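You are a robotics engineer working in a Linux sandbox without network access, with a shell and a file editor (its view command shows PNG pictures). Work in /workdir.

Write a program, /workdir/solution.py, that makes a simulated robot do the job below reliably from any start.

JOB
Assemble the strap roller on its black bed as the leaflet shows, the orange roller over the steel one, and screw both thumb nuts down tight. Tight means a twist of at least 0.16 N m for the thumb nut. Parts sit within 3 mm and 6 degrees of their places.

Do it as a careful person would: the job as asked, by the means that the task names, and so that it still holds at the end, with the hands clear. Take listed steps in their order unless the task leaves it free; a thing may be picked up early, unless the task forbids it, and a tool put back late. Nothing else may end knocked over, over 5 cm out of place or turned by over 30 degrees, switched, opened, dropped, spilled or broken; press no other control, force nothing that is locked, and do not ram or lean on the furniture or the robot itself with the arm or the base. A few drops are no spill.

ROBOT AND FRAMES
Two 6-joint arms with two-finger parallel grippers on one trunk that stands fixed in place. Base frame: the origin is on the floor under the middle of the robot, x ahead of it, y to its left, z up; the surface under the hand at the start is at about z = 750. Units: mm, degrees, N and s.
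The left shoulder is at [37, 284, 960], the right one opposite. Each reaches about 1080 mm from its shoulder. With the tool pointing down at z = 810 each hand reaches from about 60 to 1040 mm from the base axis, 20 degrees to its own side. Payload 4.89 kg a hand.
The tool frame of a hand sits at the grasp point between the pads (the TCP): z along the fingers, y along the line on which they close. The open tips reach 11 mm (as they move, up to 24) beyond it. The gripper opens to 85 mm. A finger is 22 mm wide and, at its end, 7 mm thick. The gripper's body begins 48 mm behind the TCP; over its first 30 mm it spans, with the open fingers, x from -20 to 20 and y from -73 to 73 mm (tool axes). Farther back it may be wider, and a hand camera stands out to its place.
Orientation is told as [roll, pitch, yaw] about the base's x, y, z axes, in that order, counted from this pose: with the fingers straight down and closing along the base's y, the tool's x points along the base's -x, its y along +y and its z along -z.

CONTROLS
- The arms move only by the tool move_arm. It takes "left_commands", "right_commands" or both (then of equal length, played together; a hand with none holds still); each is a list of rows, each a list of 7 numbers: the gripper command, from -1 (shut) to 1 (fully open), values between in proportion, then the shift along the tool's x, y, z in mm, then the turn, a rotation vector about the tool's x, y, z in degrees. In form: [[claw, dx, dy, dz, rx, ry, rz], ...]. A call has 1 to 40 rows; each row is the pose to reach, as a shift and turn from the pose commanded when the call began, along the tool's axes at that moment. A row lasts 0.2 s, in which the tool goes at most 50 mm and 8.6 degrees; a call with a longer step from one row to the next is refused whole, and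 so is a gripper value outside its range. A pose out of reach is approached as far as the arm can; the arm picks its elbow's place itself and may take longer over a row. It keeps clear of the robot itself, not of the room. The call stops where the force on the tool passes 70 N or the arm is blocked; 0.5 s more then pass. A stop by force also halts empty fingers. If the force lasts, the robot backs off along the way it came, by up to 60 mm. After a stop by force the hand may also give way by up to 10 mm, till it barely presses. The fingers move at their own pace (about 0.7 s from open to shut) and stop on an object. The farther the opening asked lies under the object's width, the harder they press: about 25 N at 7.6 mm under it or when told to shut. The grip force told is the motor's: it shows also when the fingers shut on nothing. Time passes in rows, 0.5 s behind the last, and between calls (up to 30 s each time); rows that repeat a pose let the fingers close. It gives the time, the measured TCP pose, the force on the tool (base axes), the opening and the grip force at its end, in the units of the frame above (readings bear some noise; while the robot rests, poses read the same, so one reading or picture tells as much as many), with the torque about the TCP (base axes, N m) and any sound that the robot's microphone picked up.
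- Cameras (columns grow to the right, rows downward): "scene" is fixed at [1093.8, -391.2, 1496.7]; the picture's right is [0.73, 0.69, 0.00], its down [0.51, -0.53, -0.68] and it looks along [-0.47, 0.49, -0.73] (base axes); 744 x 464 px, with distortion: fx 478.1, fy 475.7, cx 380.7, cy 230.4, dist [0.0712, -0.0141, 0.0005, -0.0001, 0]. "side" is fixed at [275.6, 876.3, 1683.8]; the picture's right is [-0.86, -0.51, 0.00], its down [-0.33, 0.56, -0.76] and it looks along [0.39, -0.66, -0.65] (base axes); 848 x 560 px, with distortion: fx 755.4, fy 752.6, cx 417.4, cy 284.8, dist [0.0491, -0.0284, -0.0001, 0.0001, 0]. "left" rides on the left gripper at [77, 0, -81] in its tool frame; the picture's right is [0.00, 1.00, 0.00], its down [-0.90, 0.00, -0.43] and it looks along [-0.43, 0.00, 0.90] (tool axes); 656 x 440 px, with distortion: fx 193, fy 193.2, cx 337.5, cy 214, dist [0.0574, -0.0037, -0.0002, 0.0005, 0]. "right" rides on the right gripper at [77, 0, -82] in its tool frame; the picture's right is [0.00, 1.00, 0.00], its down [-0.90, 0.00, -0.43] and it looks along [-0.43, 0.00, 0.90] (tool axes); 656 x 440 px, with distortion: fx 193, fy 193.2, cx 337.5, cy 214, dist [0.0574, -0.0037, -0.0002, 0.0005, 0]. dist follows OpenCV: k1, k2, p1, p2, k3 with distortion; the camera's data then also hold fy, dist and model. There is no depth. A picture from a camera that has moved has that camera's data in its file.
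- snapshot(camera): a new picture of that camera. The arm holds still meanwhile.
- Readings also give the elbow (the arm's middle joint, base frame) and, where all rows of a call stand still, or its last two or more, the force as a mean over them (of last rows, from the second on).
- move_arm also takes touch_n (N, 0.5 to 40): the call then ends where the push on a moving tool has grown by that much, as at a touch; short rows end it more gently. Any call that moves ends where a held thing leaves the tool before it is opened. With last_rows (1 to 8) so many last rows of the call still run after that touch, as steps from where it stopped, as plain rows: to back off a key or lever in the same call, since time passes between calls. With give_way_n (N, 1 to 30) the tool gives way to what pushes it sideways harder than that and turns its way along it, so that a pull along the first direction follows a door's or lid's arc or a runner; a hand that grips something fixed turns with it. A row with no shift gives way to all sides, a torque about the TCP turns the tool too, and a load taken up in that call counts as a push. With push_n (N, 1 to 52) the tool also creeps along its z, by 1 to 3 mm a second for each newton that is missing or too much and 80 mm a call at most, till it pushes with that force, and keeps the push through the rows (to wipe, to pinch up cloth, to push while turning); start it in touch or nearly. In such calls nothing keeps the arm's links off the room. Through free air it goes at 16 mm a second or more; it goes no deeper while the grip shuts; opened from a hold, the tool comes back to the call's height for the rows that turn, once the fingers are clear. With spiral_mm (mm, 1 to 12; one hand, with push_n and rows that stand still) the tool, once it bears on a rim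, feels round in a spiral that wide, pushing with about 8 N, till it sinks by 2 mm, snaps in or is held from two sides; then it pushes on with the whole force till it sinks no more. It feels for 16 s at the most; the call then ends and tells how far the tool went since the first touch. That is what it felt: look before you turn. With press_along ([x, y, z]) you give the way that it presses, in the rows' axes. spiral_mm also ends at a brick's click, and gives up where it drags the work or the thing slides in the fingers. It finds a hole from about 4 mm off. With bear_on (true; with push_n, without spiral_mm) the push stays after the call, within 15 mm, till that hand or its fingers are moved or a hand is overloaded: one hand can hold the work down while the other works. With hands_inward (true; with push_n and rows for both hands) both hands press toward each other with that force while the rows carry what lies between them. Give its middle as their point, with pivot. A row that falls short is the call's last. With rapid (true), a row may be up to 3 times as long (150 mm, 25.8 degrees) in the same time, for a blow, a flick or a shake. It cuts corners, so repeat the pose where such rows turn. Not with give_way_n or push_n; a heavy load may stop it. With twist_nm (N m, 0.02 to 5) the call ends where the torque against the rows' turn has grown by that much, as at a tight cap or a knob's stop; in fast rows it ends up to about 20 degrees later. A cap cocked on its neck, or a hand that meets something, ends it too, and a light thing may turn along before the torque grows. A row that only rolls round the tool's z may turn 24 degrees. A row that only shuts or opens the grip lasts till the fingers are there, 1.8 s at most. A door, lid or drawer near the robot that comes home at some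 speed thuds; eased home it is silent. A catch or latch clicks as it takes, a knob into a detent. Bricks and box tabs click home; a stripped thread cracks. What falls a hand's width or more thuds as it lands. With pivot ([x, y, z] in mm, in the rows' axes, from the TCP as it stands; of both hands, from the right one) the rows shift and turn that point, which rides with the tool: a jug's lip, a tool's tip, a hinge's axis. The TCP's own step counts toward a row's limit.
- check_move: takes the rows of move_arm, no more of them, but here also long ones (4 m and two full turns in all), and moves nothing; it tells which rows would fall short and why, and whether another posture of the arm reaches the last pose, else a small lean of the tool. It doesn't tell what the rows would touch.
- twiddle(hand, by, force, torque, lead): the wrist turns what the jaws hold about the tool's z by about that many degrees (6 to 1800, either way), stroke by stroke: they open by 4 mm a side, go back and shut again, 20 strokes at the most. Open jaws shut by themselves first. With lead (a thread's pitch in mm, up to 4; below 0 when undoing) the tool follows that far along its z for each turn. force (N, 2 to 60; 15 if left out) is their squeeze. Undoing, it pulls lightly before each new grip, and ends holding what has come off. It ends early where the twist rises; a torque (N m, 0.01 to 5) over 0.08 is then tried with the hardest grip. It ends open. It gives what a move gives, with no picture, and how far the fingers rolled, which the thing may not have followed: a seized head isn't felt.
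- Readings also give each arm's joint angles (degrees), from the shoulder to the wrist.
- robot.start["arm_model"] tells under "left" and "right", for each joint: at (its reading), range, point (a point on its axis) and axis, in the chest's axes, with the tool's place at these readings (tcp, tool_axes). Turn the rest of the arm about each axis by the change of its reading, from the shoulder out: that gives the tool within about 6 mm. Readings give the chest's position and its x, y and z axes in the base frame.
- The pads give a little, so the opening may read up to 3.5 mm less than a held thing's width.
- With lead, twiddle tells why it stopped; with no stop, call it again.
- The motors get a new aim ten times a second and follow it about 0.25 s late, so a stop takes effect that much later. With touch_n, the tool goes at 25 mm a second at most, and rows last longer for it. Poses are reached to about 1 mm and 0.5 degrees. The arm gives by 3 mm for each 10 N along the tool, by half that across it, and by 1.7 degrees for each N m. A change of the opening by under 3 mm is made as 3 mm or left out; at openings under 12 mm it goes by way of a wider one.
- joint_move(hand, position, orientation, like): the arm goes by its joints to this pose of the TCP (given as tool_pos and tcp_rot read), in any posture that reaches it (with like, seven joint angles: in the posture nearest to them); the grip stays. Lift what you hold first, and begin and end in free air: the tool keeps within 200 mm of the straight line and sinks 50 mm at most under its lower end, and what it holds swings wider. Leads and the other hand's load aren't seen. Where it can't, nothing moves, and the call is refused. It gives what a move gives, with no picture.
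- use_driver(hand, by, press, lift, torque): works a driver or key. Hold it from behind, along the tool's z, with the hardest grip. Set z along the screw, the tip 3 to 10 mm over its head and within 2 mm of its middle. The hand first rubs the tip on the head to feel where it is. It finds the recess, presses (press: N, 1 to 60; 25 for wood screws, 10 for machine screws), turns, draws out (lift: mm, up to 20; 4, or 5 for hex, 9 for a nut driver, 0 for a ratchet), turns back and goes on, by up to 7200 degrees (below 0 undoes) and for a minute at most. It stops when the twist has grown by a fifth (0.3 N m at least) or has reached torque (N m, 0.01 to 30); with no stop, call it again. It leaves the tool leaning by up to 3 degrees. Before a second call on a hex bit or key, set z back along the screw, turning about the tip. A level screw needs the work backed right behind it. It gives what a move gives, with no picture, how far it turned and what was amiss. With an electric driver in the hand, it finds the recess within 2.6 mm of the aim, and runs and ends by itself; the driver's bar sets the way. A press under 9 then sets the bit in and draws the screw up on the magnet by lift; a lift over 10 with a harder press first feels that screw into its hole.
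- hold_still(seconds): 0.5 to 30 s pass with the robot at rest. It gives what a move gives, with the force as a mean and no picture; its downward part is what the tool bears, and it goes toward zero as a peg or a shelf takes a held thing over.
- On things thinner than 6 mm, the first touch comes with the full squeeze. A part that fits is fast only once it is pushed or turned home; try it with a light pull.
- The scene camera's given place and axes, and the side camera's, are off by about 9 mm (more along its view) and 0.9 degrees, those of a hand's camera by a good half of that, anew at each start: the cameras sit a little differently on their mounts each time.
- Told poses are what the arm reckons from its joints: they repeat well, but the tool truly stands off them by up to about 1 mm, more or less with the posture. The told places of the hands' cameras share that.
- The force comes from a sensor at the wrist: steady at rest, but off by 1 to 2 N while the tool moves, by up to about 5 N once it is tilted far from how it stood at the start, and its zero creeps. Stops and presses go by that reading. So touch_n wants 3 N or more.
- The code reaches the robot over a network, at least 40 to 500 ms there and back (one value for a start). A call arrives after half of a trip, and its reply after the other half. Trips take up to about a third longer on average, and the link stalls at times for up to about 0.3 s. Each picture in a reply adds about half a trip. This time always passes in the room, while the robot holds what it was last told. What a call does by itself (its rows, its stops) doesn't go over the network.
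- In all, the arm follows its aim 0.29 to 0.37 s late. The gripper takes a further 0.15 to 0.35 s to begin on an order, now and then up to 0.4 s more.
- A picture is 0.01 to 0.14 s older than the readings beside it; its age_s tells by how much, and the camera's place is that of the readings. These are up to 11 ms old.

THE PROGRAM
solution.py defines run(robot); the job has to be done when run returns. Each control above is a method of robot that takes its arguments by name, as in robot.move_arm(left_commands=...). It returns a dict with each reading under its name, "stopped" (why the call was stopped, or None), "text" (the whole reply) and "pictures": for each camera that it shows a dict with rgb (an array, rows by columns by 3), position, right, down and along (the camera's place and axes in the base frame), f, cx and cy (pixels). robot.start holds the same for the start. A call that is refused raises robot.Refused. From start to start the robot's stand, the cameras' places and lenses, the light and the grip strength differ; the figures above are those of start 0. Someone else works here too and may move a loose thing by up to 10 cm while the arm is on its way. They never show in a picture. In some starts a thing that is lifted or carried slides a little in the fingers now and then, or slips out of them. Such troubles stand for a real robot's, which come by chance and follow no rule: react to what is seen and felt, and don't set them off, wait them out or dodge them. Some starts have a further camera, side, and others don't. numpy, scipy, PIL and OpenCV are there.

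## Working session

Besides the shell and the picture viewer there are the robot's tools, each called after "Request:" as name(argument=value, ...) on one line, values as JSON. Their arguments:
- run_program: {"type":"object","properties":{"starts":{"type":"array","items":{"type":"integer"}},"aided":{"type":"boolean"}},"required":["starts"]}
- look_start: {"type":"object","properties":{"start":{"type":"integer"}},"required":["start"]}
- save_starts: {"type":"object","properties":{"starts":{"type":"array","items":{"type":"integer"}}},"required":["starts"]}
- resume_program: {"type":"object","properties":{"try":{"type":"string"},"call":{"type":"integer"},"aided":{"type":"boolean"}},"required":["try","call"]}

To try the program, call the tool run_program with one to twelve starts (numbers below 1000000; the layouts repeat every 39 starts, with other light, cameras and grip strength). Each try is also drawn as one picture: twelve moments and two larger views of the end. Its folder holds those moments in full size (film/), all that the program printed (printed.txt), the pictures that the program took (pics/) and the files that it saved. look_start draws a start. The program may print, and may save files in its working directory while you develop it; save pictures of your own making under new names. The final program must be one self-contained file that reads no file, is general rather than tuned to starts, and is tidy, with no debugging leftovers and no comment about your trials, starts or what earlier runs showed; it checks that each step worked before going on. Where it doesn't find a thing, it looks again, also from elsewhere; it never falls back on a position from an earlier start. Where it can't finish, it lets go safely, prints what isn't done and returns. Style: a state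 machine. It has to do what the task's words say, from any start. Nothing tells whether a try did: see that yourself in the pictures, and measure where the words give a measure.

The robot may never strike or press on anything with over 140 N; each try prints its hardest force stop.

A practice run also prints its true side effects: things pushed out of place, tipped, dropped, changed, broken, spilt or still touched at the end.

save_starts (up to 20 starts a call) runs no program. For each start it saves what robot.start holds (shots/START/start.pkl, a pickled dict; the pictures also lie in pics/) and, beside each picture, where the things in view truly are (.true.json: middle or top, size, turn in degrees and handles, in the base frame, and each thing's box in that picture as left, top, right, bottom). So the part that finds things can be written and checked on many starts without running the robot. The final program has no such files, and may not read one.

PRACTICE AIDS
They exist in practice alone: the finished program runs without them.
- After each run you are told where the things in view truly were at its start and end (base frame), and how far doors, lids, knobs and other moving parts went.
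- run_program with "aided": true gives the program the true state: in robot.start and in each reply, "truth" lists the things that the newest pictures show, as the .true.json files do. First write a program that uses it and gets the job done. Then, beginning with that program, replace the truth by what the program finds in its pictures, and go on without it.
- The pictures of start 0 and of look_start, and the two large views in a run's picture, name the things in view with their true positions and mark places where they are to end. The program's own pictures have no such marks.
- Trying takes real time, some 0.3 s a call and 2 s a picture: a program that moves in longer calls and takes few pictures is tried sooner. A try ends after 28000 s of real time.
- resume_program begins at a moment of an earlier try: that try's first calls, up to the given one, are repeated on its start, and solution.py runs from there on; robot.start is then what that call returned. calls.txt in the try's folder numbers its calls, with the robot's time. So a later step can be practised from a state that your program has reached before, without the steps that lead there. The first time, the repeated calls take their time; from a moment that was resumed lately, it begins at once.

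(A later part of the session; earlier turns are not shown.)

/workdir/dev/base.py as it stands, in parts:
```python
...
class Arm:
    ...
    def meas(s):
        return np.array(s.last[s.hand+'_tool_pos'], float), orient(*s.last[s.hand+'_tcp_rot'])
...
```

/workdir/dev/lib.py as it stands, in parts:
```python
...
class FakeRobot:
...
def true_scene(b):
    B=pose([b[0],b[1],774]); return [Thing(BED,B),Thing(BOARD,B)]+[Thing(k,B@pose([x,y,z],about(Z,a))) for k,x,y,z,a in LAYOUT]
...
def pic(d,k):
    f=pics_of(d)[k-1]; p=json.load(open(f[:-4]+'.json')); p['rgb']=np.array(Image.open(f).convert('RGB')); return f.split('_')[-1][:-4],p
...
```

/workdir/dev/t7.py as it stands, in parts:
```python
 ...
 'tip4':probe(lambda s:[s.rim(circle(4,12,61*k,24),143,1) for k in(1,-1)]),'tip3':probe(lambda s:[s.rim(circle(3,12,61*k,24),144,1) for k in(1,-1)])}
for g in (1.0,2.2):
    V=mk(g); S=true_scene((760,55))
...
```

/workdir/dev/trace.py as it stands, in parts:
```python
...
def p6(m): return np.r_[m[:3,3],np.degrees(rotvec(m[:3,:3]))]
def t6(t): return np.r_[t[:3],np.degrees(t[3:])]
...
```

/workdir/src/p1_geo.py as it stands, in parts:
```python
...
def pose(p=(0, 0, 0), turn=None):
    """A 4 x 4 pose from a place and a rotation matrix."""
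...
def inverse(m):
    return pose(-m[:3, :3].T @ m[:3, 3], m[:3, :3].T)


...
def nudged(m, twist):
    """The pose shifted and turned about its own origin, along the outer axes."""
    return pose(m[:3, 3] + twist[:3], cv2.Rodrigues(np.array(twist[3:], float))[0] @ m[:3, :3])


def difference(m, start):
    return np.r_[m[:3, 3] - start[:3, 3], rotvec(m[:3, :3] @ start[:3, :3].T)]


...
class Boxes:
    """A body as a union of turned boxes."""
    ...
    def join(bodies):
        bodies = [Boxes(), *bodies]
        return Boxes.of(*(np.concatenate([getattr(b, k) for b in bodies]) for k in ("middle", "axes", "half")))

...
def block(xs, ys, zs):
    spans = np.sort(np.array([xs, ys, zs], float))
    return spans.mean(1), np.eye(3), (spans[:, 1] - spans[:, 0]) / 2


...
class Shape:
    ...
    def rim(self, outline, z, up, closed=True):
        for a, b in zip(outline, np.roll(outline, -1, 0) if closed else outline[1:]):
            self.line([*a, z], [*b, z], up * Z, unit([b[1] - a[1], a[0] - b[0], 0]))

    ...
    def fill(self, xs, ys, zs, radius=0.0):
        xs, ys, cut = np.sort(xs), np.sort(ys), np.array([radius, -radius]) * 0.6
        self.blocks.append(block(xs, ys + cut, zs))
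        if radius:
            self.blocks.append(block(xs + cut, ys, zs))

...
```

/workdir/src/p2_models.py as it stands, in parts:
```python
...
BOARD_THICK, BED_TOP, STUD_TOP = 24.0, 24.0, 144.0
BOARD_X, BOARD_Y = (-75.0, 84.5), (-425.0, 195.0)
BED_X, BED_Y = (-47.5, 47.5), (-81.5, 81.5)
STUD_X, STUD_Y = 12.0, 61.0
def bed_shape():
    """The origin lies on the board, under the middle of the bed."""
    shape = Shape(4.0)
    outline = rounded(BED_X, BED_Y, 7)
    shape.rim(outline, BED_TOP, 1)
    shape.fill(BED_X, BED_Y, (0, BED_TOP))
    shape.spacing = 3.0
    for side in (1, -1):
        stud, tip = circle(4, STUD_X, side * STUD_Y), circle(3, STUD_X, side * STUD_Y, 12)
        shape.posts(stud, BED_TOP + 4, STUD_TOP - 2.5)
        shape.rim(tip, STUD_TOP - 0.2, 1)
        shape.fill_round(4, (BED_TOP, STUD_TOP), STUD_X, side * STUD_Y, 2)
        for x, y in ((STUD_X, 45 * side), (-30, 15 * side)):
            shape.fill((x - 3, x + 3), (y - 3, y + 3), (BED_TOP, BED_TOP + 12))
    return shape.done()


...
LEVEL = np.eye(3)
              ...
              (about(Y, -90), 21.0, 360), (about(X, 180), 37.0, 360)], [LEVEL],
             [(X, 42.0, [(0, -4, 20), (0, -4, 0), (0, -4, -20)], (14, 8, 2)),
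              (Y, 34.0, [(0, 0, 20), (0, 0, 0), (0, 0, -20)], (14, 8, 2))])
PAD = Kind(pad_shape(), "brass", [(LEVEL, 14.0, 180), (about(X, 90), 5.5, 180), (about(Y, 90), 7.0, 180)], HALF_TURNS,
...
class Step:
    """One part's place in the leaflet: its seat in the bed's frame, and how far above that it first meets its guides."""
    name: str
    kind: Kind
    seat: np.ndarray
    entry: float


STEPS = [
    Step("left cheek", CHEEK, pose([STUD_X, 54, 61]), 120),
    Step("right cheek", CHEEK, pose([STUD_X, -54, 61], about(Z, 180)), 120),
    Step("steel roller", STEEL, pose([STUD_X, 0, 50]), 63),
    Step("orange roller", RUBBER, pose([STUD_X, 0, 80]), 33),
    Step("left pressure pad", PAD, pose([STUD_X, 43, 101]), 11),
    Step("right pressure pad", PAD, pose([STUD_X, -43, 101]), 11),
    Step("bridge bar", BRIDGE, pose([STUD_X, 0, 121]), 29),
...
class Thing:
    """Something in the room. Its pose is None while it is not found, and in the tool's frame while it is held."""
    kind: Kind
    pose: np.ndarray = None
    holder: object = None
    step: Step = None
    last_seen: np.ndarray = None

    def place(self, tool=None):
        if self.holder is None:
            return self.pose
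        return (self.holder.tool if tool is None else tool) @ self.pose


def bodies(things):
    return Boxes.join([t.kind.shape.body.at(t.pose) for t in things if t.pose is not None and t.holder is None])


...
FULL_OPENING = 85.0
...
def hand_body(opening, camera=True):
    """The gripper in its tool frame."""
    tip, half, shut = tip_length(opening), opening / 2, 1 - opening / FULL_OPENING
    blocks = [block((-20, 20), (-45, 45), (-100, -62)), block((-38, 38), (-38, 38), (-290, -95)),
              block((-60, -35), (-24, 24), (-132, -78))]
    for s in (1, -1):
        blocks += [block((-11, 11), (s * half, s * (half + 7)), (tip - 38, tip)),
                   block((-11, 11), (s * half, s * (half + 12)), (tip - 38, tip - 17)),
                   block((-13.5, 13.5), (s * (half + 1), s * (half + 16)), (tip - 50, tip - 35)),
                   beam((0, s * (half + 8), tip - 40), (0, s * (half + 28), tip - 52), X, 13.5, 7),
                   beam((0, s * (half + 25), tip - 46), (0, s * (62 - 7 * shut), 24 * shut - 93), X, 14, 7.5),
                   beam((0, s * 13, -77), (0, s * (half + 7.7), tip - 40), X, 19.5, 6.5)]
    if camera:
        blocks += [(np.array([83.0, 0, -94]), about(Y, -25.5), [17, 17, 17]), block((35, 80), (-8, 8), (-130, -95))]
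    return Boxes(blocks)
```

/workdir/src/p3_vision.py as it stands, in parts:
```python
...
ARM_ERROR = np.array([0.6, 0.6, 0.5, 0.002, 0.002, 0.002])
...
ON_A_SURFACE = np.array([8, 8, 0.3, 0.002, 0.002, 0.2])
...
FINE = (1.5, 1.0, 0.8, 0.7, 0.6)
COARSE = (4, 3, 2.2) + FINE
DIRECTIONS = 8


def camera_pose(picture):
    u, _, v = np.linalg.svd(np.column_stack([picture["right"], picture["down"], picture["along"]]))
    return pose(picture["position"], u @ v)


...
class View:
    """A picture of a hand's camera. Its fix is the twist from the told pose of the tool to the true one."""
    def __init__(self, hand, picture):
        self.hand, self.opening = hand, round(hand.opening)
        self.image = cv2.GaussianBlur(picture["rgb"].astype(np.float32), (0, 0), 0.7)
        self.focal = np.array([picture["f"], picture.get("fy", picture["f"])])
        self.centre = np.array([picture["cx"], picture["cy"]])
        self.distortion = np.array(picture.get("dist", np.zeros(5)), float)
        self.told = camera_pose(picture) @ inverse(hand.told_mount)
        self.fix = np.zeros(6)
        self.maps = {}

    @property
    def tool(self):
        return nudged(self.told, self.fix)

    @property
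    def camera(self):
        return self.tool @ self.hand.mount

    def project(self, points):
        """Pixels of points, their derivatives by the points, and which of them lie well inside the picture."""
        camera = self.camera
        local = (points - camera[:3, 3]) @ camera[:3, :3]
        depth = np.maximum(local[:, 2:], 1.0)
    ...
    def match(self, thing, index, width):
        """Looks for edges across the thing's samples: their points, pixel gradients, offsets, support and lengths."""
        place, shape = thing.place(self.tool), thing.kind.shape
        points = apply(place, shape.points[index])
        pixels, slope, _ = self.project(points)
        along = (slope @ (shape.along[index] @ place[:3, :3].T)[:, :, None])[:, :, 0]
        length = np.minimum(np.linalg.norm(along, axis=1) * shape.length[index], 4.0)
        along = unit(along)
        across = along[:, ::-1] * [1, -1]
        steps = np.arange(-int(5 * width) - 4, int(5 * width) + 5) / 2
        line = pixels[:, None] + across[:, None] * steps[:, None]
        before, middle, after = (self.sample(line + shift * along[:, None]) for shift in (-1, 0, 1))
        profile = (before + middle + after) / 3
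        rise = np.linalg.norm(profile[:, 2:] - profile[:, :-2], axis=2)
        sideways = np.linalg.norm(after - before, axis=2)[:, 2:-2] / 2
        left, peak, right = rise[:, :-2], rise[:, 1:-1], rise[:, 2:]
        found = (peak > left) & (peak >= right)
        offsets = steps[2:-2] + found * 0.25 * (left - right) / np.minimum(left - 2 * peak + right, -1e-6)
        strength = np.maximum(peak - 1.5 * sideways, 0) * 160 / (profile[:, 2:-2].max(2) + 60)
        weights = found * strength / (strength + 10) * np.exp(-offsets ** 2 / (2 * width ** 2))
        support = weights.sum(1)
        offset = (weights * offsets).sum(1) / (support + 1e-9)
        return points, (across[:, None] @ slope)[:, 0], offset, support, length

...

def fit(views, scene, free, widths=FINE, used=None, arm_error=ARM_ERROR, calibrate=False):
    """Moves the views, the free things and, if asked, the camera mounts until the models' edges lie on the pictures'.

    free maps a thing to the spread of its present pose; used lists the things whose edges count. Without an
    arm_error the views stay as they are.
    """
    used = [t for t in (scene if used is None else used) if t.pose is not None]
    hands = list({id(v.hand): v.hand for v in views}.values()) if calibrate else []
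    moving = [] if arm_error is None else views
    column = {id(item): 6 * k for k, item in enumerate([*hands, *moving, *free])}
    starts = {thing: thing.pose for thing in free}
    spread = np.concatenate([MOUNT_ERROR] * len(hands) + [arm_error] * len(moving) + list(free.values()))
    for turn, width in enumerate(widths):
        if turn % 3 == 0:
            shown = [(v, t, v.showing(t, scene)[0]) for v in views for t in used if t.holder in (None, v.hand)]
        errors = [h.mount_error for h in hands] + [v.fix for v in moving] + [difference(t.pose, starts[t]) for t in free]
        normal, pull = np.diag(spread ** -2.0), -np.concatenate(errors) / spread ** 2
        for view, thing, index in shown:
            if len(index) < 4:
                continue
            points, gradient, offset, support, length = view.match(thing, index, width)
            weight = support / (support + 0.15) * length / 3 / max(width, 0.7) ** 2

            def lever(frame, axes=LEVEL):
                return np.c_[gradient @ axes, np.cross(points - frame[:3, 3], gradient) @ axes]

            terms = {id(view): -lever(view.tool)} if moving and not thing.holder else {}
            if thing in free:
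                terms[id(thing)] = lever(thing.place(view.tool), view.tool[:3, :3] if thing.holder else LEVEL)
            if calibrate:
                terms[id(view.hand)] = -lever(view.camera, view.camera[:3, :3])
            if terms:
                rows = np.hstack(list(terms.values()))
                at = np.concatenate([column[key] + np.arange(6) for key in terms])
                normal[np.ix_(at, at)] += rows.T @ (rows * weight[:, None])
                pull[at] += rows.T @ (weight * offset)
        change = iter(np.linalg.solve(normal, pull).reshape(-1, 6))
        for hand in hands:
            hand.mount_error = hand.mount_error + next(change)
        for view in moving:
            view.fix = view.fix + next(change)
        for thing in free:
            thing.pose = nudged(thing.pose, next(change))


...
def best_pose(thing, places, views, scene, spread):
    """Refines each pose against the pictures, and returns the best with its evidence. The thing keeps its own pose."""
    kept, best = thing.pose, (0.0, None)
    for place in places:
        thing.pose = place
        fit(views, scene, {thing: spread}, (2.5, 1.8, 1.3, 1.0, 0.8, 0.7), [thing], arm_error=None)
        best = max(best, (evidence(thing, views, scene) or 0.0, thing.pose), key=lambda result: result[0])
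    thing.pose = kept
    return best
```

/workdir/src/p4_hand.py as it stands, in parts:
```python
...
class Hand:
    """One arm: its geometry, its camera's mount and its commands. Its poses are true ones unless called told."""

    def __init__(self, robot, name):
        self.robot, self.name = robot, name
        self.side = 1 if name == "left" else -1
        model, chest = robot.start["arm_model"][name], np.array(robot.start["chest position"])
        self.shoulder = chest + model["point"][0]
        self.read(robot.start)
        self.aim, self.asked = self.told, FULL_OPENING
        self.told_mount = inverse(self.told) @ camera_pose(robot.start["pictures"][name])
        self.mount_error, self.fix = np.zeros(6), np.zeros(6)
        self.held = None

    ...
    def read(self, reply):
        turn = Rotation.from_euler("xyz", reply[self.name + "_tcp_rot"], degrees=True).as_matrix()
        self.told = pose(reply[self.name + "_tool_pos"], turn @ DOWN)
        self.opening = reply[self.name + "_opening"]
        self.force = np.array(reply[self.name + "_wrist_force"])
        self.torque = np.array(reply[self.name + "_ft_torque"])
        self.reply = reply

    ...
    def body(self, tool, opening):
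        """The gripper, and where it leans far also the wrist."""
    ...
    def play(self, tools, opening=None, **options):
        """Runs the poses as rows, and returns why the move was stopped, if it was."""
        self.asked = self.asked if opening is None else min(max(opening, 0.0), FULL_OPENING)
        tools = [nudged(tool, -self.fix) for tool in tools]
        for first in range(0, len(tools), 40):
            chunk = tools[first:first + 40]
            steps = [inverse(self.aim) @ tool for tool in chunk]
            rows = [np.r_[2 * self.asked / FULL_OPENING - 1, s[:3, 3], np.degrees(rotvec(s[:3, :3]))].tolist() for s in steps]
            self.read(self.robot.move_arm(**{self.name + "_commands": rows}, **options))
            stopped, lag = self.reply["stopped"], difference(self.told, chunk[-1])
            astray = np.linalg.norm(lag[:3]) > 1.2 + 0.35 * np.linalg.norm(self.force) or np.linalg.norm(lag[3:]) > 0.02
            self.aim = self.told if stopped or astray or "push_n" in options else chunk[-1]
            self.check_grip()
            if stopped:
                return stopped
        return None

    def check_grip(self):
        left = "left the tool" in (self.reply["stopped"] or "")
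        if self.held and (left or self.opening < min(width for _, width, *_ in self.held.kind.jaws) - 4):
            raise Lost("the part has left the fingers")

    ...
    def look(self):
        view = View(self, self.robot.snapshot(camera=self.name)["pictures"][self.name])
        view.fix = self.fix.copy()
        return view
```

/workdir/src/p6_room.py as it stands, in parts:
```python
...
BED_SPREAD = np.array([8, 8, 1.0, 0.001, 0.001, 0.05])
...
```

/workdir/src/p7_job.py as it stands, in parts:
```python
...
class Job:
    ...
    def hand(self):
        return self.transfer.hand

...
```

```bash
cd /workdir; python3 - <<'E'
import re
p='src/p2_models.py'; s=open(p).read()
s=s.replace("BED_X, BED_Y = (-47.5, 47.5), (-81.5, 81.5)","BED_X, BED_Y = (-47.7, 47.7), (-81.7, 81.7)")
s=s.replace("""    shape.rim(outline, BED_TOP, 1)
    shape.fill(BED_X""","""    shape.rim(outline, BED_TOP, 1)
    shape.rim(outline, 0.9, -1)
    shape.fill(BED_X""")
s=s.replace("STUD_X, side * STUD_Y, 2)","STUD_X, side * STUD_Y, 4)")
s=s.replace("""    blocks = [block((-20, 20), (-45, 45), (-100, -62)), block((-38, 38), (-38, 38), (-290, -95)),
              block((-60, -35), (-24, 24), (-132, -78))]""","""    blocks = [block((-20, 20), (-22, 22), (-62, -48)), block((-20, 20), (-45, 45), (-100, -62)),
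              block((-38, 38), (-38, 38), (-290, -95)), block((-60, -35), (-24, 24), (-132, -78))]""")
open(p,'w').write(s)
p='src/p3_vision.py'; s=open(p).read()
s=s.replace("""        strength = np.maximum(peak - 1.5""","""        bright = profile.mean(2) + 10
        offsets = offsets + BLOOM * (bright[:, 4:] - bright[:, :-4]) / (bright[:, 4:] + bright[:, :-4])
        strength = np.maximum(peak - 1.5""")
s=s.replace("DIRECTIONS = 8\n","DIRECTIONS = 8\nBLOOM = 0.6          # pixels by which a full contrast shifts an edge toward its dark side\n")
open(p,'w').write(s)
E
sed -i 's/for g in (1.0,2.2)/for g in (1.0,)/' dev/t7.py; python3 dev/t7.py | cut -c1-100
cat > dev/t8.py <<'E'
exec(open('/workdir/dev/lib.py').read())
R=FakeRobot(pickle.load(open('/workdir/shots/18/start.pkl','rb'))); H={n:Hand(R,n) for n in('left','right')}
P,T,mount,fix=pickle.load(open('/workdir/dev/meas.pkl','rb'))
d=glob.glob('/workdir/runs/007*')[0]
for ks in (range(2,10),range(2,15)):
    for n in H: H[n].mount_error=mount[n]+np.array([1,1,1,0,0,0])*.5
    V=[View(H[n],p) for n,p in (pic(d,k) for k in ks)]; S=true_scene((760,55))
    free={S[0]:BED_SPREAD,S[1]:BED_SPREAD}
    if len(ks)>8: free.update({t:ON_A_SURFACE for t in S[2:]})
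    fit(V,S,free,FINE*2,used=S if len(ks)>8 else S[:2],calibrate=True)
    print([t6(h.mount_error) for h in H.values()],p6(S[0].pose),p6(S[1].pose))
    for v in V: print('  ',v.hand.name,t6(v.fix),p6(v.told))
E
python3 dev/t8.py
```

```text
gamma 1.0 [array([ 0.65, -3.33, -1.98, -0.07,  0.47,  0.36]), array([-2.49, -3.05, -8.53, -0.4 ,  0.
top      | n= 6057 mean px -0.28 sd 0.36 geo mm -0.28 polarity px -0.17 (pol -0.24) | n= 2258 mean p
bottom   | n= 2261 mean px -0.21 sd 0.50 geo mm -0.20 polarity px -0.34 (pol -0.20)
corner   | n=  271 mean px -0.46 sd 0.35 geo mm -0.37 polarity px -0.13 (pol -0.32)
studlow  | n= 5070 mean px -0.17 sd 0.53 geo mm -0.05 polarity px  0.47 (pol -0.06)
studup   | n=  606 mean px -0.24 sd 0.51 geo mm -0.09 polarity px  0.63 (pol -0.00)
tip4     | n=  299 mean px -0.28 sd 0.53 geo mm -0.08 polarity px -0.20 (pol  0.20) | n=  311 mean p
tip3     | n=  315 mean px  0.15 sd 0.52 geo mm  0.05 polarity px  0.55 (pol  0.06) | n=  289 mean p
board    | n= 3764 mean px -0.13 sd 0.29 geo mm -0.09 polarity px -0.14 (pol  0.32) | n=  597 mean p
cheek    | n= 4322 mean px -0.03 sd 0.31 geo mm -0.02 polarity px  0.16 (pol  0.04) | n= 2754 mean p
cheek    | n= 5383 mean px -0.04 sd 0.34 geo mm -0.03 polarity px  0.10 (pol  0.04) | n= 4011 mean p
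steel    | n= 4550 mean px -0.16 sd 0.46 geo mm -0.08 polarity px -0.09 (pol  0.26) | n=  912 mean p
rubber   | n= 4441 mean px -0.08 sd 0.41 geo mm -0.03 polarity px -0.12 (pol  0.00) | n= 1037 mean p
pad      | n= 1331 mean px -0.15 sd 0.41 geo mm -0.09 polarity px -0.17 (pol -0.17) | n=  790 mean p
pad      | n= 1648 mean px -0.18 sd 0.41 geo mm -0.12 polarity px -0.01 (pol -0.14) | n=  968 mean p
bridge   | n= 4921 mean px -0.10 sd 0.34 geo mm -0.03 polarity px -0.24 (pol  0.21) | n= 2129 mean p
nut      | n= 2407 mean px -0.12 sd 0.40 geo mm -0.10 polarity px  0.18 (pol  0.12) | n= 1074 mean p
nut      | n= 1847 mean px -0.10 sd 0.39 geo mm -0.06 polarity px  0.06 (pol  0.08) | n=  807 mean p
guide    | n= 1867 mean px -0.03 sd 0.37 geo mm -0.01 polarity px  0.18 (pol -0.02) | n=  759 mean p
[array([ 0.15, -2.6 , -1.79, -0.09,  0.51,  0.43]), array([-2.91, -2.65, -8.72, -0.45,  0.68,  0.04])] [760.59  54.44 774.76   0.     0.09  -0.08] [760.85  54.64 773.88   0.03  -0.04  -0.04]
   left [-0.57  0.28  0.15 -0.01  0.02 -0.06] [703.12  51.91 950.63  -0.31 155.04   0.05]
   left [ 0.33  0.25 -0.17  0.03  0.    0.02] [ 762.2    52.66  964.65  115.68 -137.75   -0.12]
   left [ 0.61  0.19  0.01 -0.05  0.02 -0.  ] [ 784.37   53.51  962.38   -0.17 -172.14   -0.05]
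   left [-0.27  0.48 -0.2  -0.   -0.1   0.05] [ 762.03   50.6   964.11 -115.83 -137.78    0.4 ]
   right [ 0.02 -0.14  0.21 -0.   -0.03 -0.01] [697.96  54.35 951.3   -0.3  155.18  -0.25]
   right [-0.37 -0.75  0.15 -0.05 -0.05  0.04] [ 761.4    56.75  958.77  115.95 -137.61   -0.04]
   right [ 0.29 -0.02 -0.22 -0.02  0.01 -0.04] [ 775.98   48.49  957.14    0.06 -175.4    -3.17]
   right [-0.05 -0.28 -0.1  -0.01 -0.11  0.02] [ 761.86   51.09  958.36 -115.59 -137.88   -0.13]
[array([ 0.72, -2.38, -1.88, -0.03,  0.43,  0.4 ]), array([-2.78, -2.74, -8.68, -0.43,  0.65,  0.02])] [760.47  54.56 774.66  -0.04   0.12  -0.01] [760.63  54.56 773.94   0.03  -0.07  -0.04]
   left [-0.69  0.12  0.13  0.03  0.03 -0.02] [703.12  51.91 950.63  -0.31 155.04   0.05]
   left [0.54 0.1  0.04 0.03 0.06 0.02] [ 762.2    52.66  964.65  115.68 -137.75   -0.12]
   left [ 0.56  0.04 -0.13 -0.01  0.02  0.01] [ 784.37   53.51  962.38   -0.17 -172.14   -0.05]
   left [-0.24  0.42 -0.08 -0.02 -0.03  0.03] [ 762.03   50.6   964.11 -115.83 -137.78    0.4 ]
   right [-0.01  0.01  0.23  0.   -0.03 -0.02] [697.96  54.35 951.3   -0.3  155.18  -0.25]
   right [-0.41 -0.5   0.08  0.02 -0.02  0.04] [ 761.4    56.75  958.77  115.95 -137.61   -0.04]
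   right [ 0.28  0.17 -0.13 -0.02  0.03 -0.02] [ 775.98   48.49  957.14    0.06 -175.4    -3.17]
   right [ 0.01 -0.36 -0.08  0.08 -0.07  0.02] [ 761.86   51.09  958.36 -115.59 -137.88   -0.13]
   left [-0.07  0.51 -0.22 -0.09 -0.05 -0.03] [750.71 191.86 937.84  -0.18 176.34  -2.09]
   left [0.3  0.   0.01 0.01 0.05 0.  ] [ 753.92   63.    956.66    0.21 -179.81   -0.46]
   right [-0.27 -0.27  0.04  0.02 -0.09 -0.01] [743.77 -65.81 950.36   0.04 176.59   2.49]
   right [-0.13 -0.26 -0.06 -0.    0.02 -0.01] [ 767.29 -184.8   913.59   -0.01 -179.92   -0.13]
   right [ 0.1   0.05 -0.04 -0.04  0.02  0.01] [ 767.85 -310.18  914.35   -0.03 -179.96   -0.16]
```

```bash
cd /workdir; ls runs/006_start2 runs/006_start2/film; cut -c1-260 runs/006_start2/printed.txt | head -70; head -c 1500 runs/006_start2/calls.txt
```

```text
runs/006_start2:
calls.txt
film
film.png
pics
printed.txt
solution.py

runs/006_start2/film:
00_0s.png
01_12s.png
02_24s.png
03_35s.png
04_47s.png
05_58s.png
06_66s.png
07_79s.png
08_91s.png
09_103s.png
10_116s.png
11_125s.png
big [-0.2  0.  -0.2] [-0.1  0.2  0. ] [-0.2, -0.1, 0.6] T=[0.02, -0.02, -0.02] o=85.3 g=0.0 stop=None 3.6
still [-0.1  0.   0.1] [0. 0. 0.] [0.2, 0.6, 0.1] T=[-0.09, 0.02, -0.02] o=85.3 g=0.1 stop=None 5.0
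still [-0.1  0.   0.2] [0. 0. 0.] [0.2, 0.7, 0.0] T=[-0.1, 0.02, -0.02] o=85.3 g=0.1 stop=None 6.4
still [-0.1  0.   0.2] [0. 0. 0.] [0.3, 0.7, 0.1] T=[-0.1, 0.03, -0.01] o=85.3 g=0.0 stop=None 7.8
hold [-0.1  0.   0.2] [0. 0. 0.] [0.2, 0.7, 0.0] T=[-0.09, 0.03, -0.01] o=85.3 g=0.1 stop=None 10.4
(0.3, 0, 0) [-0.4  0.   0.2] [0. 0. 0.] [0.0, 0.6, 0.0] T=[-0.09, 0.0, -0.02] o=85.3 g=0.1 stop=None 11.6
(0.3, 0, 0) [-0.7  0.   0.2] [0. 0. 0.] [0.2, 0.6, 0.1] T=[-0.09, 0.03, -0.01] o=85.3 g=0.1 stop=None 12.8
(0.3, 0, 0) [ 0.3  0.2 -0.2] [0. 0. 0.] [-0.6, 0.0, 0.2] T=[-0.01, -0.07, -0.01] o=85.3 g=0.2 stop=None 14.0
(0.3, 0, 0) [ 0.   0.2 -0.2] [0. 0. 0.] [-0.4, 0.1, 0.0] T=[-0.01, -0.05, -0.01] o=85.3 g=0.0 stop=None 15.2
(-0.3, 0, 0) [ 0.3  0.2 -0.2] [0. 0. 0.] [-0.4, 0.1, 0.2] T=[-0.01, -0.05, -0.01] o=85.3 g=0.0 stop=None 16.4
(-0.3, 0, 0) [ 0.6  0.2 -0.2] [0. 0. 0.] [-0.5, 0.1, 0.1] T=[-0.01, -0.06, -0.01] o=85.3 g=0.1 stop=None 17.6
(-0.3, 0, 0) [ 0.9  0.2 -0.2] [0. 0. 0.] [-0.4, 0.1, 0.1] T=[-0.02, -0.06, -0.01] o=85.3 g=0.1 stop=None 18.8
(0, 1, 0) [-0.2 -0.1  0.2] [0. 0. 0.] [-0.4, 0.3, 0.0] T=[-0.05, -0.06, 0.0] o=85.3 g=0.1 stop=None 20.0
(0, 1, 0) [ 0.6 -0.4  0.3] [0. 0. 0.] [0.0, 0.0, 0.0] T=[0.0, 0.01, -0.01] o=85.3 g=0.0 stop=None 21.2
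(0, 1, 0) [ 0.1 -0.1  0.1] [0. 0. 0.] [-0.2, -0.2, 0.0] T=[0.02, -0.04, 0.0] o=85.3 g=0.2 stop=None 22.4
(0, -1, 0) [-0.4  0.2  0.1] [0. 0. 0.] [-0.1, 0.1, 0.1] T=[0.0, -0.03, 0.0] o=85.3 g=0.0 stop=None 23.6
(0, -1, 0) [ 0.4  0.6 -0.1] [0. 0. 0.] [-0.2, 0.0, 0.2] T=[-0.01, -0.03, 0.0] o=85.3 g=0.2 stop=None 24.8
(0, 0, -5) [ 0.2  0.5 -0.2] [0. 0. 0.] [-0.4, 1.0, 1.2] T=[-0.14, -0.07, 0.01] o=85.3 g=0.0 stop=None 26.0
(0, 0, -5) [ 0.1  0.4 -0.1] [0. 0. 0.] [-0.5, 1.1, 1.2] T=[-0.16, -0.06, 0.01] o=85.3 g=0.1 stop=None 27.2
(0, 0, -5) [ 0.1  0.5 -0.3] [0. 0. 0.] [-1.0, 0.3, -0.1] T=[-0.04, -0.15, 0.01] o=85.3 g=0.1 stop=None 28.4
(0, 0, -30) [0.1 0.3 0.5] [0. 0. 0.] [-0.9, -0.1, 0.4] T=[0.02, -0.14, 0.01] o=85.3 g=0.1 stop=None 29.6
(30, 0, 0) [-0.3  0.   0.1] [0. 0. 0.] [-0.3, 0.0, 0.0] T=[0.0, -0.03, -0.01] o=85.3 g=0.1 stop=None 30.8
(-30, 0, 0) [-0.2 -0.2  0.1] [ 0.  -0.1  0. ] [0.2, 0.2, 0.1] T=[-0.01, 0.02, -0.01] o=85.3 g=0.1 stop=None 32.0
w70 [-0.2 -0.2  0.2] [ 0.  -0.1  0. ] [0.2, 0.0, 0.1] T=[0.02, 0.01, -0.01] o=70.3 g=0.0 stop=None 33.4
w56 [-0.2 -0.2  0.2] [0. 0. 0.] [0.1, 0.2, 0.3] T=[-0.01, 0.0, -0.01] o=56.5 g=0.0 stop=None 35.1
w40 [-0.2 -0.2  0.2] [0. 0. 0.] [0.2, 0.0, 0.1] T=[0.02, 0.02, -0.01] o=40.3 g=0.0 stop=None 36.7
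w24 [-0.2 -0.2  0.2] [0. 0. 0.] [0.1, 0.0, 0.4] T=[0.02, 0.0, -0.01] o=24.4 g=0.0 stop=None 38.4
w14 [-0.2 -0.2  0.2] [0. 0. 0.] [0.2, 0.1, 0.4] T=[0.01, 0.01, 0.0] o=14.1 g=0.1 stop=None 39.8
w0 [-0.2 -0.2  0.2] [0. 0. 0.] [0.2, 0.1, 0.2] T=[0.01, 0.01, 0.0] o=0.0 g=18.2 stop=None 41.5
w85 [-0.2 -0.2  0.2] [0. 0. 0.] [0.2, 0.0, 0.1] T=[0.03, 0.01, -0.01] o=85.3 g=0.0 stop=None 43.5
cheek at [ 0.   0.1 -0.3] [0. 0. 0.] [0.3, -0.1, 0.8] T=[0.01, 0.05, 0.01] o=58.4 g=0.0 stop=None 53.2
cheek shut [-0.1  0.1 -0.1] [0.1 0.  0. ] [0.1, 0.1, 0.8] T=[0.02, 0.02, 0.01] o=42.0 g=23.5 stop=None 55.2
cheek up [0.1 0.1 0.3] [ 0.1  0.1 -0. ] [0.2, 0.0, -2.2] T=[0.01, 0.03, -0.01] o=42.0 g=23.8 stop=None 58.2
cheek show [0. 0. 0.] [0. 0. 0.] [-0.4, -1.3, 2.1] T=[-0.06, 0.0, 0.06] o=27.5 g=1.6 stop=stopped in row 10 (right hand): the held thing left the tool; the commanded pose is now the measured one 62.6
cheek down [0.6 0.4 0. ] [ 0.1 -0.1 -0.1] [0.2, 0.2, 0.6] T=[-0.03, 0.02, 0.01] o=0.0 g=17.7 stop=None 71.5
ening: 0.0
right_gripper_force: 17.7
right_joint angles: [15.4, 52.4, 0.0, 57.8, 110.3, 89.9, 15.5]
right_elbow: [383.0, -323.9, 1219.0]
right joints allow a turn about the tool's z of: [160.0, -190.0]
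chest position: [-0.2, 0.1, 959.9]
chest axes: [[1.0, 0.0, 0.0], [0.0, 1.0, 0.0], [0.0, 0.0, 1.0]]
guide at [ 0.1  0.1 -0.1] [ 0.2 -0.   0. ] [0.2, 0.2, 0.2] T=[-0.03, 0.02, 0.01] o=67.6 g=0.0 stop=None 80.7
guide shut [ 0.2  0.1 -0.1] [ 0.2 -0.   0. ] [0.4, -0.2, 0.4] T=[0.02, 0.04, 0.0] o=52.1 g=23.8 stop=None 82.7
guide up [ 0.2  0.  -0.8] [ 0.2 -0.   0. ] [0.2, 0.1, -0.7] T=[-0.01, 0.02, -0.02] o=52.1 g=23.9 stop=None 86.0
guide show [ 0.1  0.  -0.3] [-0.39  0.1  -0.09] [0.3, -2.1, 2.2] T=[-0.13, 0.01, 0.14] o=0.0 g=12.9 stop=None 90.6
guide down [-0.4 -0.3 -0.4] [-0.  -0.1  0. ] [-0.1, -0.3, 0.8] T=[0.04, -0.02, 0.0] o=0.0 g=12.7 stop=None 99.6
ening: 0.0
right_gripper_force: 12.7
right_joint angles: [-3.4, 36.7, 0.0, 91.5, 128.3, 89.9, -93.4]
right_elbow: [313.9, -428.0, 1300.9]
right joints allow a turn about the tool's z of: [260.0, -80.0]
chest position: [-0.2, 0.1, 959.9]
chest axes: [[1.0, 0.0, 0.0], [0.0, 1.0, 0.0], [0.0, 0.0, 1.0]]
nut at [ 0.3  0.  -0.4] [0.  0.2 0. ] [0.3, -0.1, 0.4] T=[0.01, 0.03, 0.0] o=44.7 g=0.1 stop=None 109.0
nut shut [ 0.3 -0.1 -0.2] [0.  0.1 0. ] [0.2, 0.0, 0.3] T=[0.0, 0.02, 0.01] o=30.0 g=23.1 stop=None 110.4
nut up [-0.6  0.1 -0.4] [0.  0.2 0. ] [0.7, -0.1, -0.6] T=[0.01, 0.1, -0.01] o=30.0 g=23.9 stop=None 113.7
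nut show [-0.8 -0.4  0.2] [ 0.13 -0.23 -0.06] [0.5, -1.8, 1.2] T=[-0.11, 0.02, 0.15] o=30.0 g=23.7 stop=None 119.0
Traceback (most recent call last):
  File "solution.py", line 125, in run
    A.go([600,-110,1000],R); A.path([([*p[:2],1000],R,None),(p+[0,0,20],None,None)]); A.go(p+[0,0,-2],step=2,touch_n=4); rep(A,name+' down'); print(A.last['text'][-300:])
                                                                                      ~~~~^^^^^^^^^^^^^^^^^^^^^^^^^^^^^
  File "solution.py", line 38, in go
    return s.path([(p,R,claw)],**kw)
           ~~~~~~^^^^^^^^^^^^^^^^^^^
  File "solution.py", line 30, in path
1 2.0 s move_arm
2 3.6 s move_arm
3 5.0 s move_arm
4 6.4 s move_arm
5 7.8 s move_arm
6 10.4 s hold_still
7 11.6 s move_arm
8 12.8 s move_arm
9 14.0 s move_arm
10 15.2 s move_arm
11 16.4 s move_arm
12 17.6 s move_arm
13 18.8 s move_arm
14 20.0 s move_arm
15 21.2 s move_arm
16 22.4 s move_arm
17 23.6 s move_arm
18 24.8 s move_arm
19 26.0 s move_arm
20 27.2 s move_arm
21 28.4 s move_arm
22 29.6 s move_arm
23 30.8 s move_arm
24 32.0 s move_arm
25 33.4 s move_arm
26 33.6 s snapshot
27 35.1 s move_arm
28 35.2 s snapshot
29 36.7 s move_arm
30 36.9 s snapshot
31 38.4 s move_arm
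32 38.5 s snapshot
33 39.8 s move_arm
34 40.0 s snapshot
35 41.5 s move_arm
36 41.6 s snapshot
37 43.5 s move_arm
38 43.7 s snapshot
39 47.4 s move_arm
40 51.6 s move_arm
41 53.2 s move_arm
42 55.2 s move_arm
43 55.4 s snapshot
44 56.8 s move_arm
45 58.2 s move_arm
46 60.0 s move_arm
47 62.6 s move_arm
48 62.8 s snapshot
49 63.0 s snapshot
50 65.9 s move_arm
51 68.5 s move_arm
52 71.5 s move_arm
53 73.3 s move_arm
54 74.5 s move_arm
55 79.1 s move_arm
56 80.7 s move_arm
57 82.7 s move_arm
58 82.9 s snapshot
59 84.4 s move_arm
60 86.0 s move_arm
61 88.0 s move_arm
62 90.6 s move_arm
63 90.8 s snapshot
64 91.1 s snapshot
65 93.8 s move_arm
66 96.6 s move_arm
67 99.6 s move_arm
68 101.6 s move_arm
69 102.8 s move_arm
70 107.4 s move_arm
71 109.0 s move_arm
72 110.4 s move_arm
73 110.6 s snapshot
74 112.0 s move_arm
75 113.7 s move_arm
76 115.9 s move_arm
77 119.0 s move_arm
78 119.2 s snapshot
79 119.5 s snapshot
```

```bash
cd /workdir; cp -r src src_v1; python3 - <<'E'
def sub(p,pairs):
    s=open(p).read()
    for a,b in pairs:
        assert s.count(a)==1,(p,a,s.count(a))
        s=s.replace(a,b)
    open(p,'w').write(s)
sub('src/p2_models.py',[
("(0, -4, -20)], (14, 8, 2)),","(0, -4, -20)], (14, 4)),"),
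("(0, 0, -20)], (14, 8, 2))])","(0, 0, -20)], (14, 4))])"),
('''    entry: float


''','''    entry: float
    slots: tuple = ()      # the sides of the cheeks that guide it


'''),
("pose([STUD_X, 0, 50]), 63)","pose([STUD_X, 0, 50]), 53, (1, -1))"),
("pose([STUD_X, 0, 80]), 33)","pose([STUD_X, 0, 80]), 23, (1, -1))"),
("pose([STUD_X, 43, 101]), 11)","pose([STUD_X, 43, 101]), 11, (1,))"),
("pose([STUD_X, -43, 101]), 11)","pose([STUD_X, -43, 101]), 11, (-1,))"),
('''    """Something in the room. Its pose is None while it is not found, and in the tool's frame while it is held."""
    kind: Kind
    pose: np.ndarray = None
    holder: object = None
    step: Step = None
    last_seen: np.ndarray = None

    def place(self, tool=None):
        if self.holder is None:
            return self.pose
        return (self.holder.tool if tool is None else tool) @ self.pose


def bodies(things):
    return Boxes.join([t.kind.shape.body.at(t.pose) for t in things if t.pose is not None and t.holder is None])
''','''    """Something in the room. Its pose is told in the frame of what carries it, and is None while it is missing."""
    kind: Kind
    pose: np.ndarray = None
    holder: object = None      # the hand that holds it
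    base: object = None        # the bed, once it is mounted
    step: Step = None
    last_seen: np.ndarray = None

    def frame(self, tool=None):
        if self.holder:
            return self.holder.tool if tool is None else tool
        return self.base.pose if self.base else np.eye(4)

    def place(self, tool=None):
        return self.frame(tool) @ self.pose

    def hand_over(self, holder=None, base=None):
        place = self.place()
        if self.holder:
            self.holder.held = None
        if holder:
            holder.held = self
        self.holder, self.base = holder, base
        self.pose = inverse(self.frame()) @ place

    def go_missing(self):
        self.hand_over()
        self.last_seen, self.pose, self.step = self.pose, None, None


def bodies(things):
    return Boxes.join([t.kind.shape.body.at(t.place()) for t in things if t.pose is not None and t.holder is None])
''')])
sub('src/p3_vision.py',[
("camera_pose(picture) @ inverse(hand.told_mount)","camera_pose(picture) @ inverse(hand.told_mount)"),
('''def fit(views, scene, free, widths=FINE, used=None, arm_error=ARM_ERROR, calibrate=False):
    """Moves the views, the free things and, if asked, the camera mounts until the models' edges lie on the pictures'.

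    free maps a thing to the spread of its present pose; used lists the things whose edges count. Without an
    arm_error the views stay as they are.
    """
    used = [t for t in (scene if used is None else used) if t.pose is not None]
    hands = list({id(v.hand): v.hand for v in views}.values()) if calibrate else []
    moving = [] if arm_error is None else views
''','''def fit(views, scene, free, widths=FINE, calibrate=False):
    """Moves the free things, each within its spread, until the models' edges lie on those of the pictures.

    To calibrate, it also moves the cameras on their mounts and the tool in each view.
    """
    used = [t for t in scene if t.pose is not None and (t in free or t.base in free)]
    hands = list({id(v.hand): v.hand for v in views}.values()) if calibrate else []
    moving = views if calibrate else []
'''),
("[arm_error] * len(moving)","[ARM_ERROR] * len(moving)"),
("""            weight = support / (support + 0.15) * length / 3 / max(width, 0.7) ** 2
""","""            weight = support / (support + 0.15) * length / 3
            weight /= (1 + weight.sum() / EDGE_TRUST) * max(width, 0.7) ** 2
"""),
("""            terms = {id(view): -lever(view.tool)} if moving and not thing.holder else {}
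            if thing in free:
                terms[id(thing)] = lever(thing.place(view.tool), view.tool[:3, :3] if thing.holder else LEVEL)
            if calibrate:
                terms[id(view.hand)] = -lever(view.camera, view.camera[:3, :3])
            if terms:
                rows = np.hstack(list(terms.values()))
                at = np.concatenate([column[key] + np.arange(6) for key in terms])
                normal[np.ix_(at, at)] += rows.T @ (rows * weight[:, None])
                pull[at] += rows.T @ (weight * offset)
""","""            terms = {id(t): lever(t.place(view.tool), t.frame(view.tool)[:3, :3]) for t in (thing, thing.base) if t in free}
            if calibrate:
                terms.update({id(view): -lever(view.tool), id(view.hand): -lever(view.camera, view.camera[:3, :3])})
            rows = np.hstack(list(terms.values()))
            at = np.concatenate([column[key] + np.arange(6) for key in terms])
            normal[np.ix_(at, at)] += rows.T @ (rows * weight[:, None])
            pull[at] += rows.T @ (weight * offset)
"""),
("(2.5, 1.8, 1.3, 1.0, 0.8, 0.7), [thing], arm_error=None)","(2.5, 1.8, 1.3, 1.0, 0.8, 0.7))"),
("COARSE = (4, 3, 2.2) + FINE\n",""),
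("DIRECTIONS = 8\n","DIRECTIONS = 8\nEDGE_TRUST = 60.0    # a thing's edges in one picture weigh at most as much as this many samples\n"),
("BLOOM = 0.6 ","BLOOM = 0.5 "),
])
sub('src/p4_hand.py',[
('''its camera's mount and its commands. Its poses are true ones unless called told."""''','''its camera's mount and its commands."""'''),
("self.aim, self.asked = self.told, FULL_OPENING","self.aim, self.asked = self.tool, FULL_OPENING"),
("inverse(self.told) @ camera_pose","inverse(self.tool) @ camera_pose"),
("self.mount_error, self.fix = np.zeros(6), np.zeros(6)","self.mount_error = np.zeros(6)"),
('''    @property
    def tool(self):
        return nudged(self.told, self.fix)

''',''),
("self.told = pose(reply","self.tool = pose(reply"),
("""        tools = [nudged(tool, -self.fix) for tool in tools]
""",""),
("""            stopped, lag = self.reply["stopped"], difference(self.told, chunk[-1])
            astray = np.linalg.norm(lag[:3]) > 1.2 + 0.35 * np.linalg.norm(self.force) or np.linalg.norm(lag[3:]) > 0.02
            self.aim = self.told if stopped or astray or "push_n" in options else chunk[-1]
            self.check_grip()
            if stopped:
                return stopped
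        return None
""","""            stopped = self.reply["stopped"]
            self.aim = self.tool if "push_n" in options else self.aim_after([self.aim, *chunk], stopped)
            self.check_grip()
            if stopped:
                return stopped
        return None

    def aim_after(self, way, stopped):
        \"\"\"The pose that stands commanded after a move along the way.\"\"\"
        if stopped and "on the row's line" in stopped:
            line = [nudged(a, share * difference(b, a)) for a, b in zip(way, way[1:]) for share in np.linspace(0, 1, 20)]
            return min(line, key=lambda tool: np.linalg.norm(difference(tool, self.tool) * [1, 1, 1, 60, 60, 60]))
        lag = difference(self.tool, way[-1])
        astray = np.linalg.norm(lag[:3]) > 1.2 + 0.35 * np.linalg.norm(self.force) or np.linalg.norm(lag[3:]) > 0.02
        return self.tool if stopped or astray else way[-1]
"""),
('''    @property
    def aimed(self):
        return nudged(self.aim, self.fix)

''',''),
('''        view = View(self, self.robot.snapshot(camera=self.name)["pictures"][self.name])
        view.fix = self.fix.copy()
        return view''','''        return View(self, self.robot.snapshot(camera=self.name)["pictures"][self.name])'''),
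])
for p in ('src/p4_hand.py','src/p5_plan.py'):
    s=open(p).read().replace('.aimed','.aim'); open(p,'w').write(s)
E
python3 dev/t2.py 0 1 5 2>&1 | grep -v PLAN | cut -c1-200
```

```text
== (760, 155)
left cheek         left  w42 cost  2.4 lean   8   8 roll  -89  -81 spare 150 115 gap  9.1  6.3 tip [ 0. -3. 16.]  top 0 t 0.4 0.0
right cheek        left  w42 cost  2.1 lean   0   0 roll   19  -76 spare  70  92 gap 10.0  4.9 tip [ 0. -4. 16.]  top 0 t 0.2 0.0
steel roller       right w30 cost  4.1 lean  10  10 roll   77   61 spare 128  35 gap  2.3  8.2 tip [ 0. -1. -7.]  top 49 t 2.3 0.1
orange roller      left  w30 cost  0.7 lean   0   0 roll  -63  -80 spare  61 144 gap 10.0  9.4 tip [  0.   0. -10.]  top 49 t 0.1 0.1
left pressure pad  left  w14 cost  2.2 lean   3   3 roll   87  -82 spare 247 148 gap 10.0  4.2 tip [0. 0. 0.]  top 43 t 0.5 0.1
right pressure pad left  w14 cost  1.9 lean   3   3 roll  -70  -78 spare 155 129 gap 10.0  4.2 tip [ 0. -0.  0.]  top 43 t 0.5 0.0
bridge bar         left  w24 cost  1.0 lean   0   0 roll  -61  -80 spare  97 130 gap  6.5 10.0 tip [ 0. -0.  9.]  top 0 t 0.2 0.1
left thumb nut     right w29 cost  7.7 lean   0   0 roll    7  -24 spare 124 135 gap  8.5  8.5 tip [ 0.  0. -2.] [ -50. -136.    8.] top 4 t 0.1 0.0
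left thumb nut     left  w29 cost  0.8 lean   0   0 roll   -8    6 spare 156 145 gap  8.5  8.5 tip [ 0.  0. -2.]  top 0 t 0.1 0.1
right thumb nut    right w29 cost  1.3 lean   0   0 roll   11    3 spare 140  13 gap  8.5  8.5 tip [ 0.  0. -2.]  top 0 t 0.1 0.1
strap guide        left  w52 cost  1.4 lean  15  15 roll  -57   12 spare  34 256 gap 10.0  6.8 tip [ 4.  0. -6.]  top 104 t 0.3 0.1
== (860, 105)
left cheek         left  w42 cost  2.8 lean   3   3 roll  -87  -80 spare  47  17 gap 10.0  5.3 tip [ 0. -4. 16.]  top 0 t 0.2 0.0
right cheek        right w34 cost  6.1 lean  23  23 roll   79  -23 spare  22  33 gap 10.0  3.6 tip [-2.  0. 16.]  top 0 t 0.2 0.1
steel roller       right w30 cost  4.3 lean   6  24 roll   80   64 spare  41  29 gap  2.2  8.7 tip [  0.   0. -10.]  top 50 t 0.9 0.1
orange roller      left  w30 cost  2.6 lean  14   8 roll  -64  -80 spare  14  47 gap  7.7  9.6 tip [ 0. -1. -7.]  top 49 t 0.3 0.1
left pressure pad  left  w14 cost  2.1 lean   3   3 roll  -87  -80 spare 134  40 gap 10.0  4.2 tip [ 0. -0.  0.]  top 43 t 0.4 0.0
right pressure pad left  w14 cost  2.1 lean   3   3 roll  -69  -76 spare  43  20 gap 10.0  4.2 tip [ 0. -0.  0.]  top 43 t 0.3 0.0
bridge bar         left  w24 cost  2.5 lean   8   8 roll  -63  -80 spare   8  35 gap  5.1 10.0 tip [ 0. -1.  9.]  top 0 t 0.1 0.1
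left thumb nut     right w29 cost  7.7 lean   0   0 roll   11  -18 spare  40  74 gap  8.5  8.5 tip [ 0.  0. -2.] [ -50. -136.    8.] top 4 t 0.1 0.0
left thumb nut     left  w29 cost  0.8 lean   0   0 roll   -8    8 spare  44  39 gap  8.5  8.5 tip [ 0.  0. -2.]  top 0 t 0.1 0.1
right thumb nut    right w29 cost 11.4 lean   0   0 roll   15  -18 spare  52  74 gap  8.5  8.5 tip [ 0.  0. -2.] [ -50. -136.    8.] top 4 t 0.1 0.0
right thumb nut    left  w29 cost  4.5 lean   3   3 roll   -8  -14 spare  58  11 gap  7.9  7.9 tip [ 0. -0. -1.]  top 0 t 0.1 0.1
strap guide        right w52 cost  1.8 lean  15  15 roll   94  -27 spare 145  38 gap 10.0  6.8 tip [-4.  0. -6.]  top 104 t 0.2 0.1
== (860, 5)
left cheek         left  w34 cost  4.7 lean   8   8 roll    9   16 spare  60  22 gap 10.0  2.2 tip [ 1.  0. 16.]  top 0 t 0.2 0.0
right cheek        right w34 cost  5.3 lean   8   8 roll   82  -16 spare  28  18 gap 10.0  2.2 tip [-1.  0. 16.]  top 0 t 0.2 0.0
steel roller       right w30 cost  4.3 lean  10  10 roll   88   72 spare  75  31 gap  2.3  8.2 tip [ 0. -1. -7.]  top 49 t 1.2 0.1
orange roller      right w30 cost  1.2 lean   3   7 roll   87   71 spare 103  22 gap  9.9  7.7 tip [  0.  -1. -10.]  top 49 t 0.1 0.1
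left pressure pad  left  w14 cost  2.7 lean   3   3 roll  -81  -75 spare 115  15 gap 10.0  3.7 tip [ 0. -0.  0.]  top 43 t 0.4 0.0
right pressure pad right w14 cost  2.9 lean   3   3 roll   79   74 spare 104  11 gap 10.0  3.7 tip [ 0. -0.  0.]  top 43 t 0.4 0.0
bridge bar         right w24 cost  3.4 lean  15  15 roll   92   74 spare 167  10 gap  8.8 10.0 tip [ 0. -1. -4.]  top 0 t 0.2 0.1
left thumb nut     right w29 cost  9.7 lean   8   8 roll  -13    1 spare  90  15 gap  7.1  7.1 tip [ 0. -1. -1.] [-50. 140.   8.] top 124 t 0.1 0.1
left thumb nut     left  w29 cost  1.9 lean   0   0 roll   10   15 spare 120   5 gap  8.5  8.5 tip [ 0.  0. -2.]  top 0 t 0.2 0.1
right thumb nut    right w29 cost  4.3 lean   3   3 roll   -8   15 spare  75  16 gap  7.9  8.2 tip [ 0. -0. -1.]  top 0 t 0.1 0.1
strap guide        right w52 cost  1.5 lean   8   8 roll  -86  -21 spare 145  65 gap 10.0  5.2 tip [ 2.  0. -6.]  top 104 t 0.2 0.1
```

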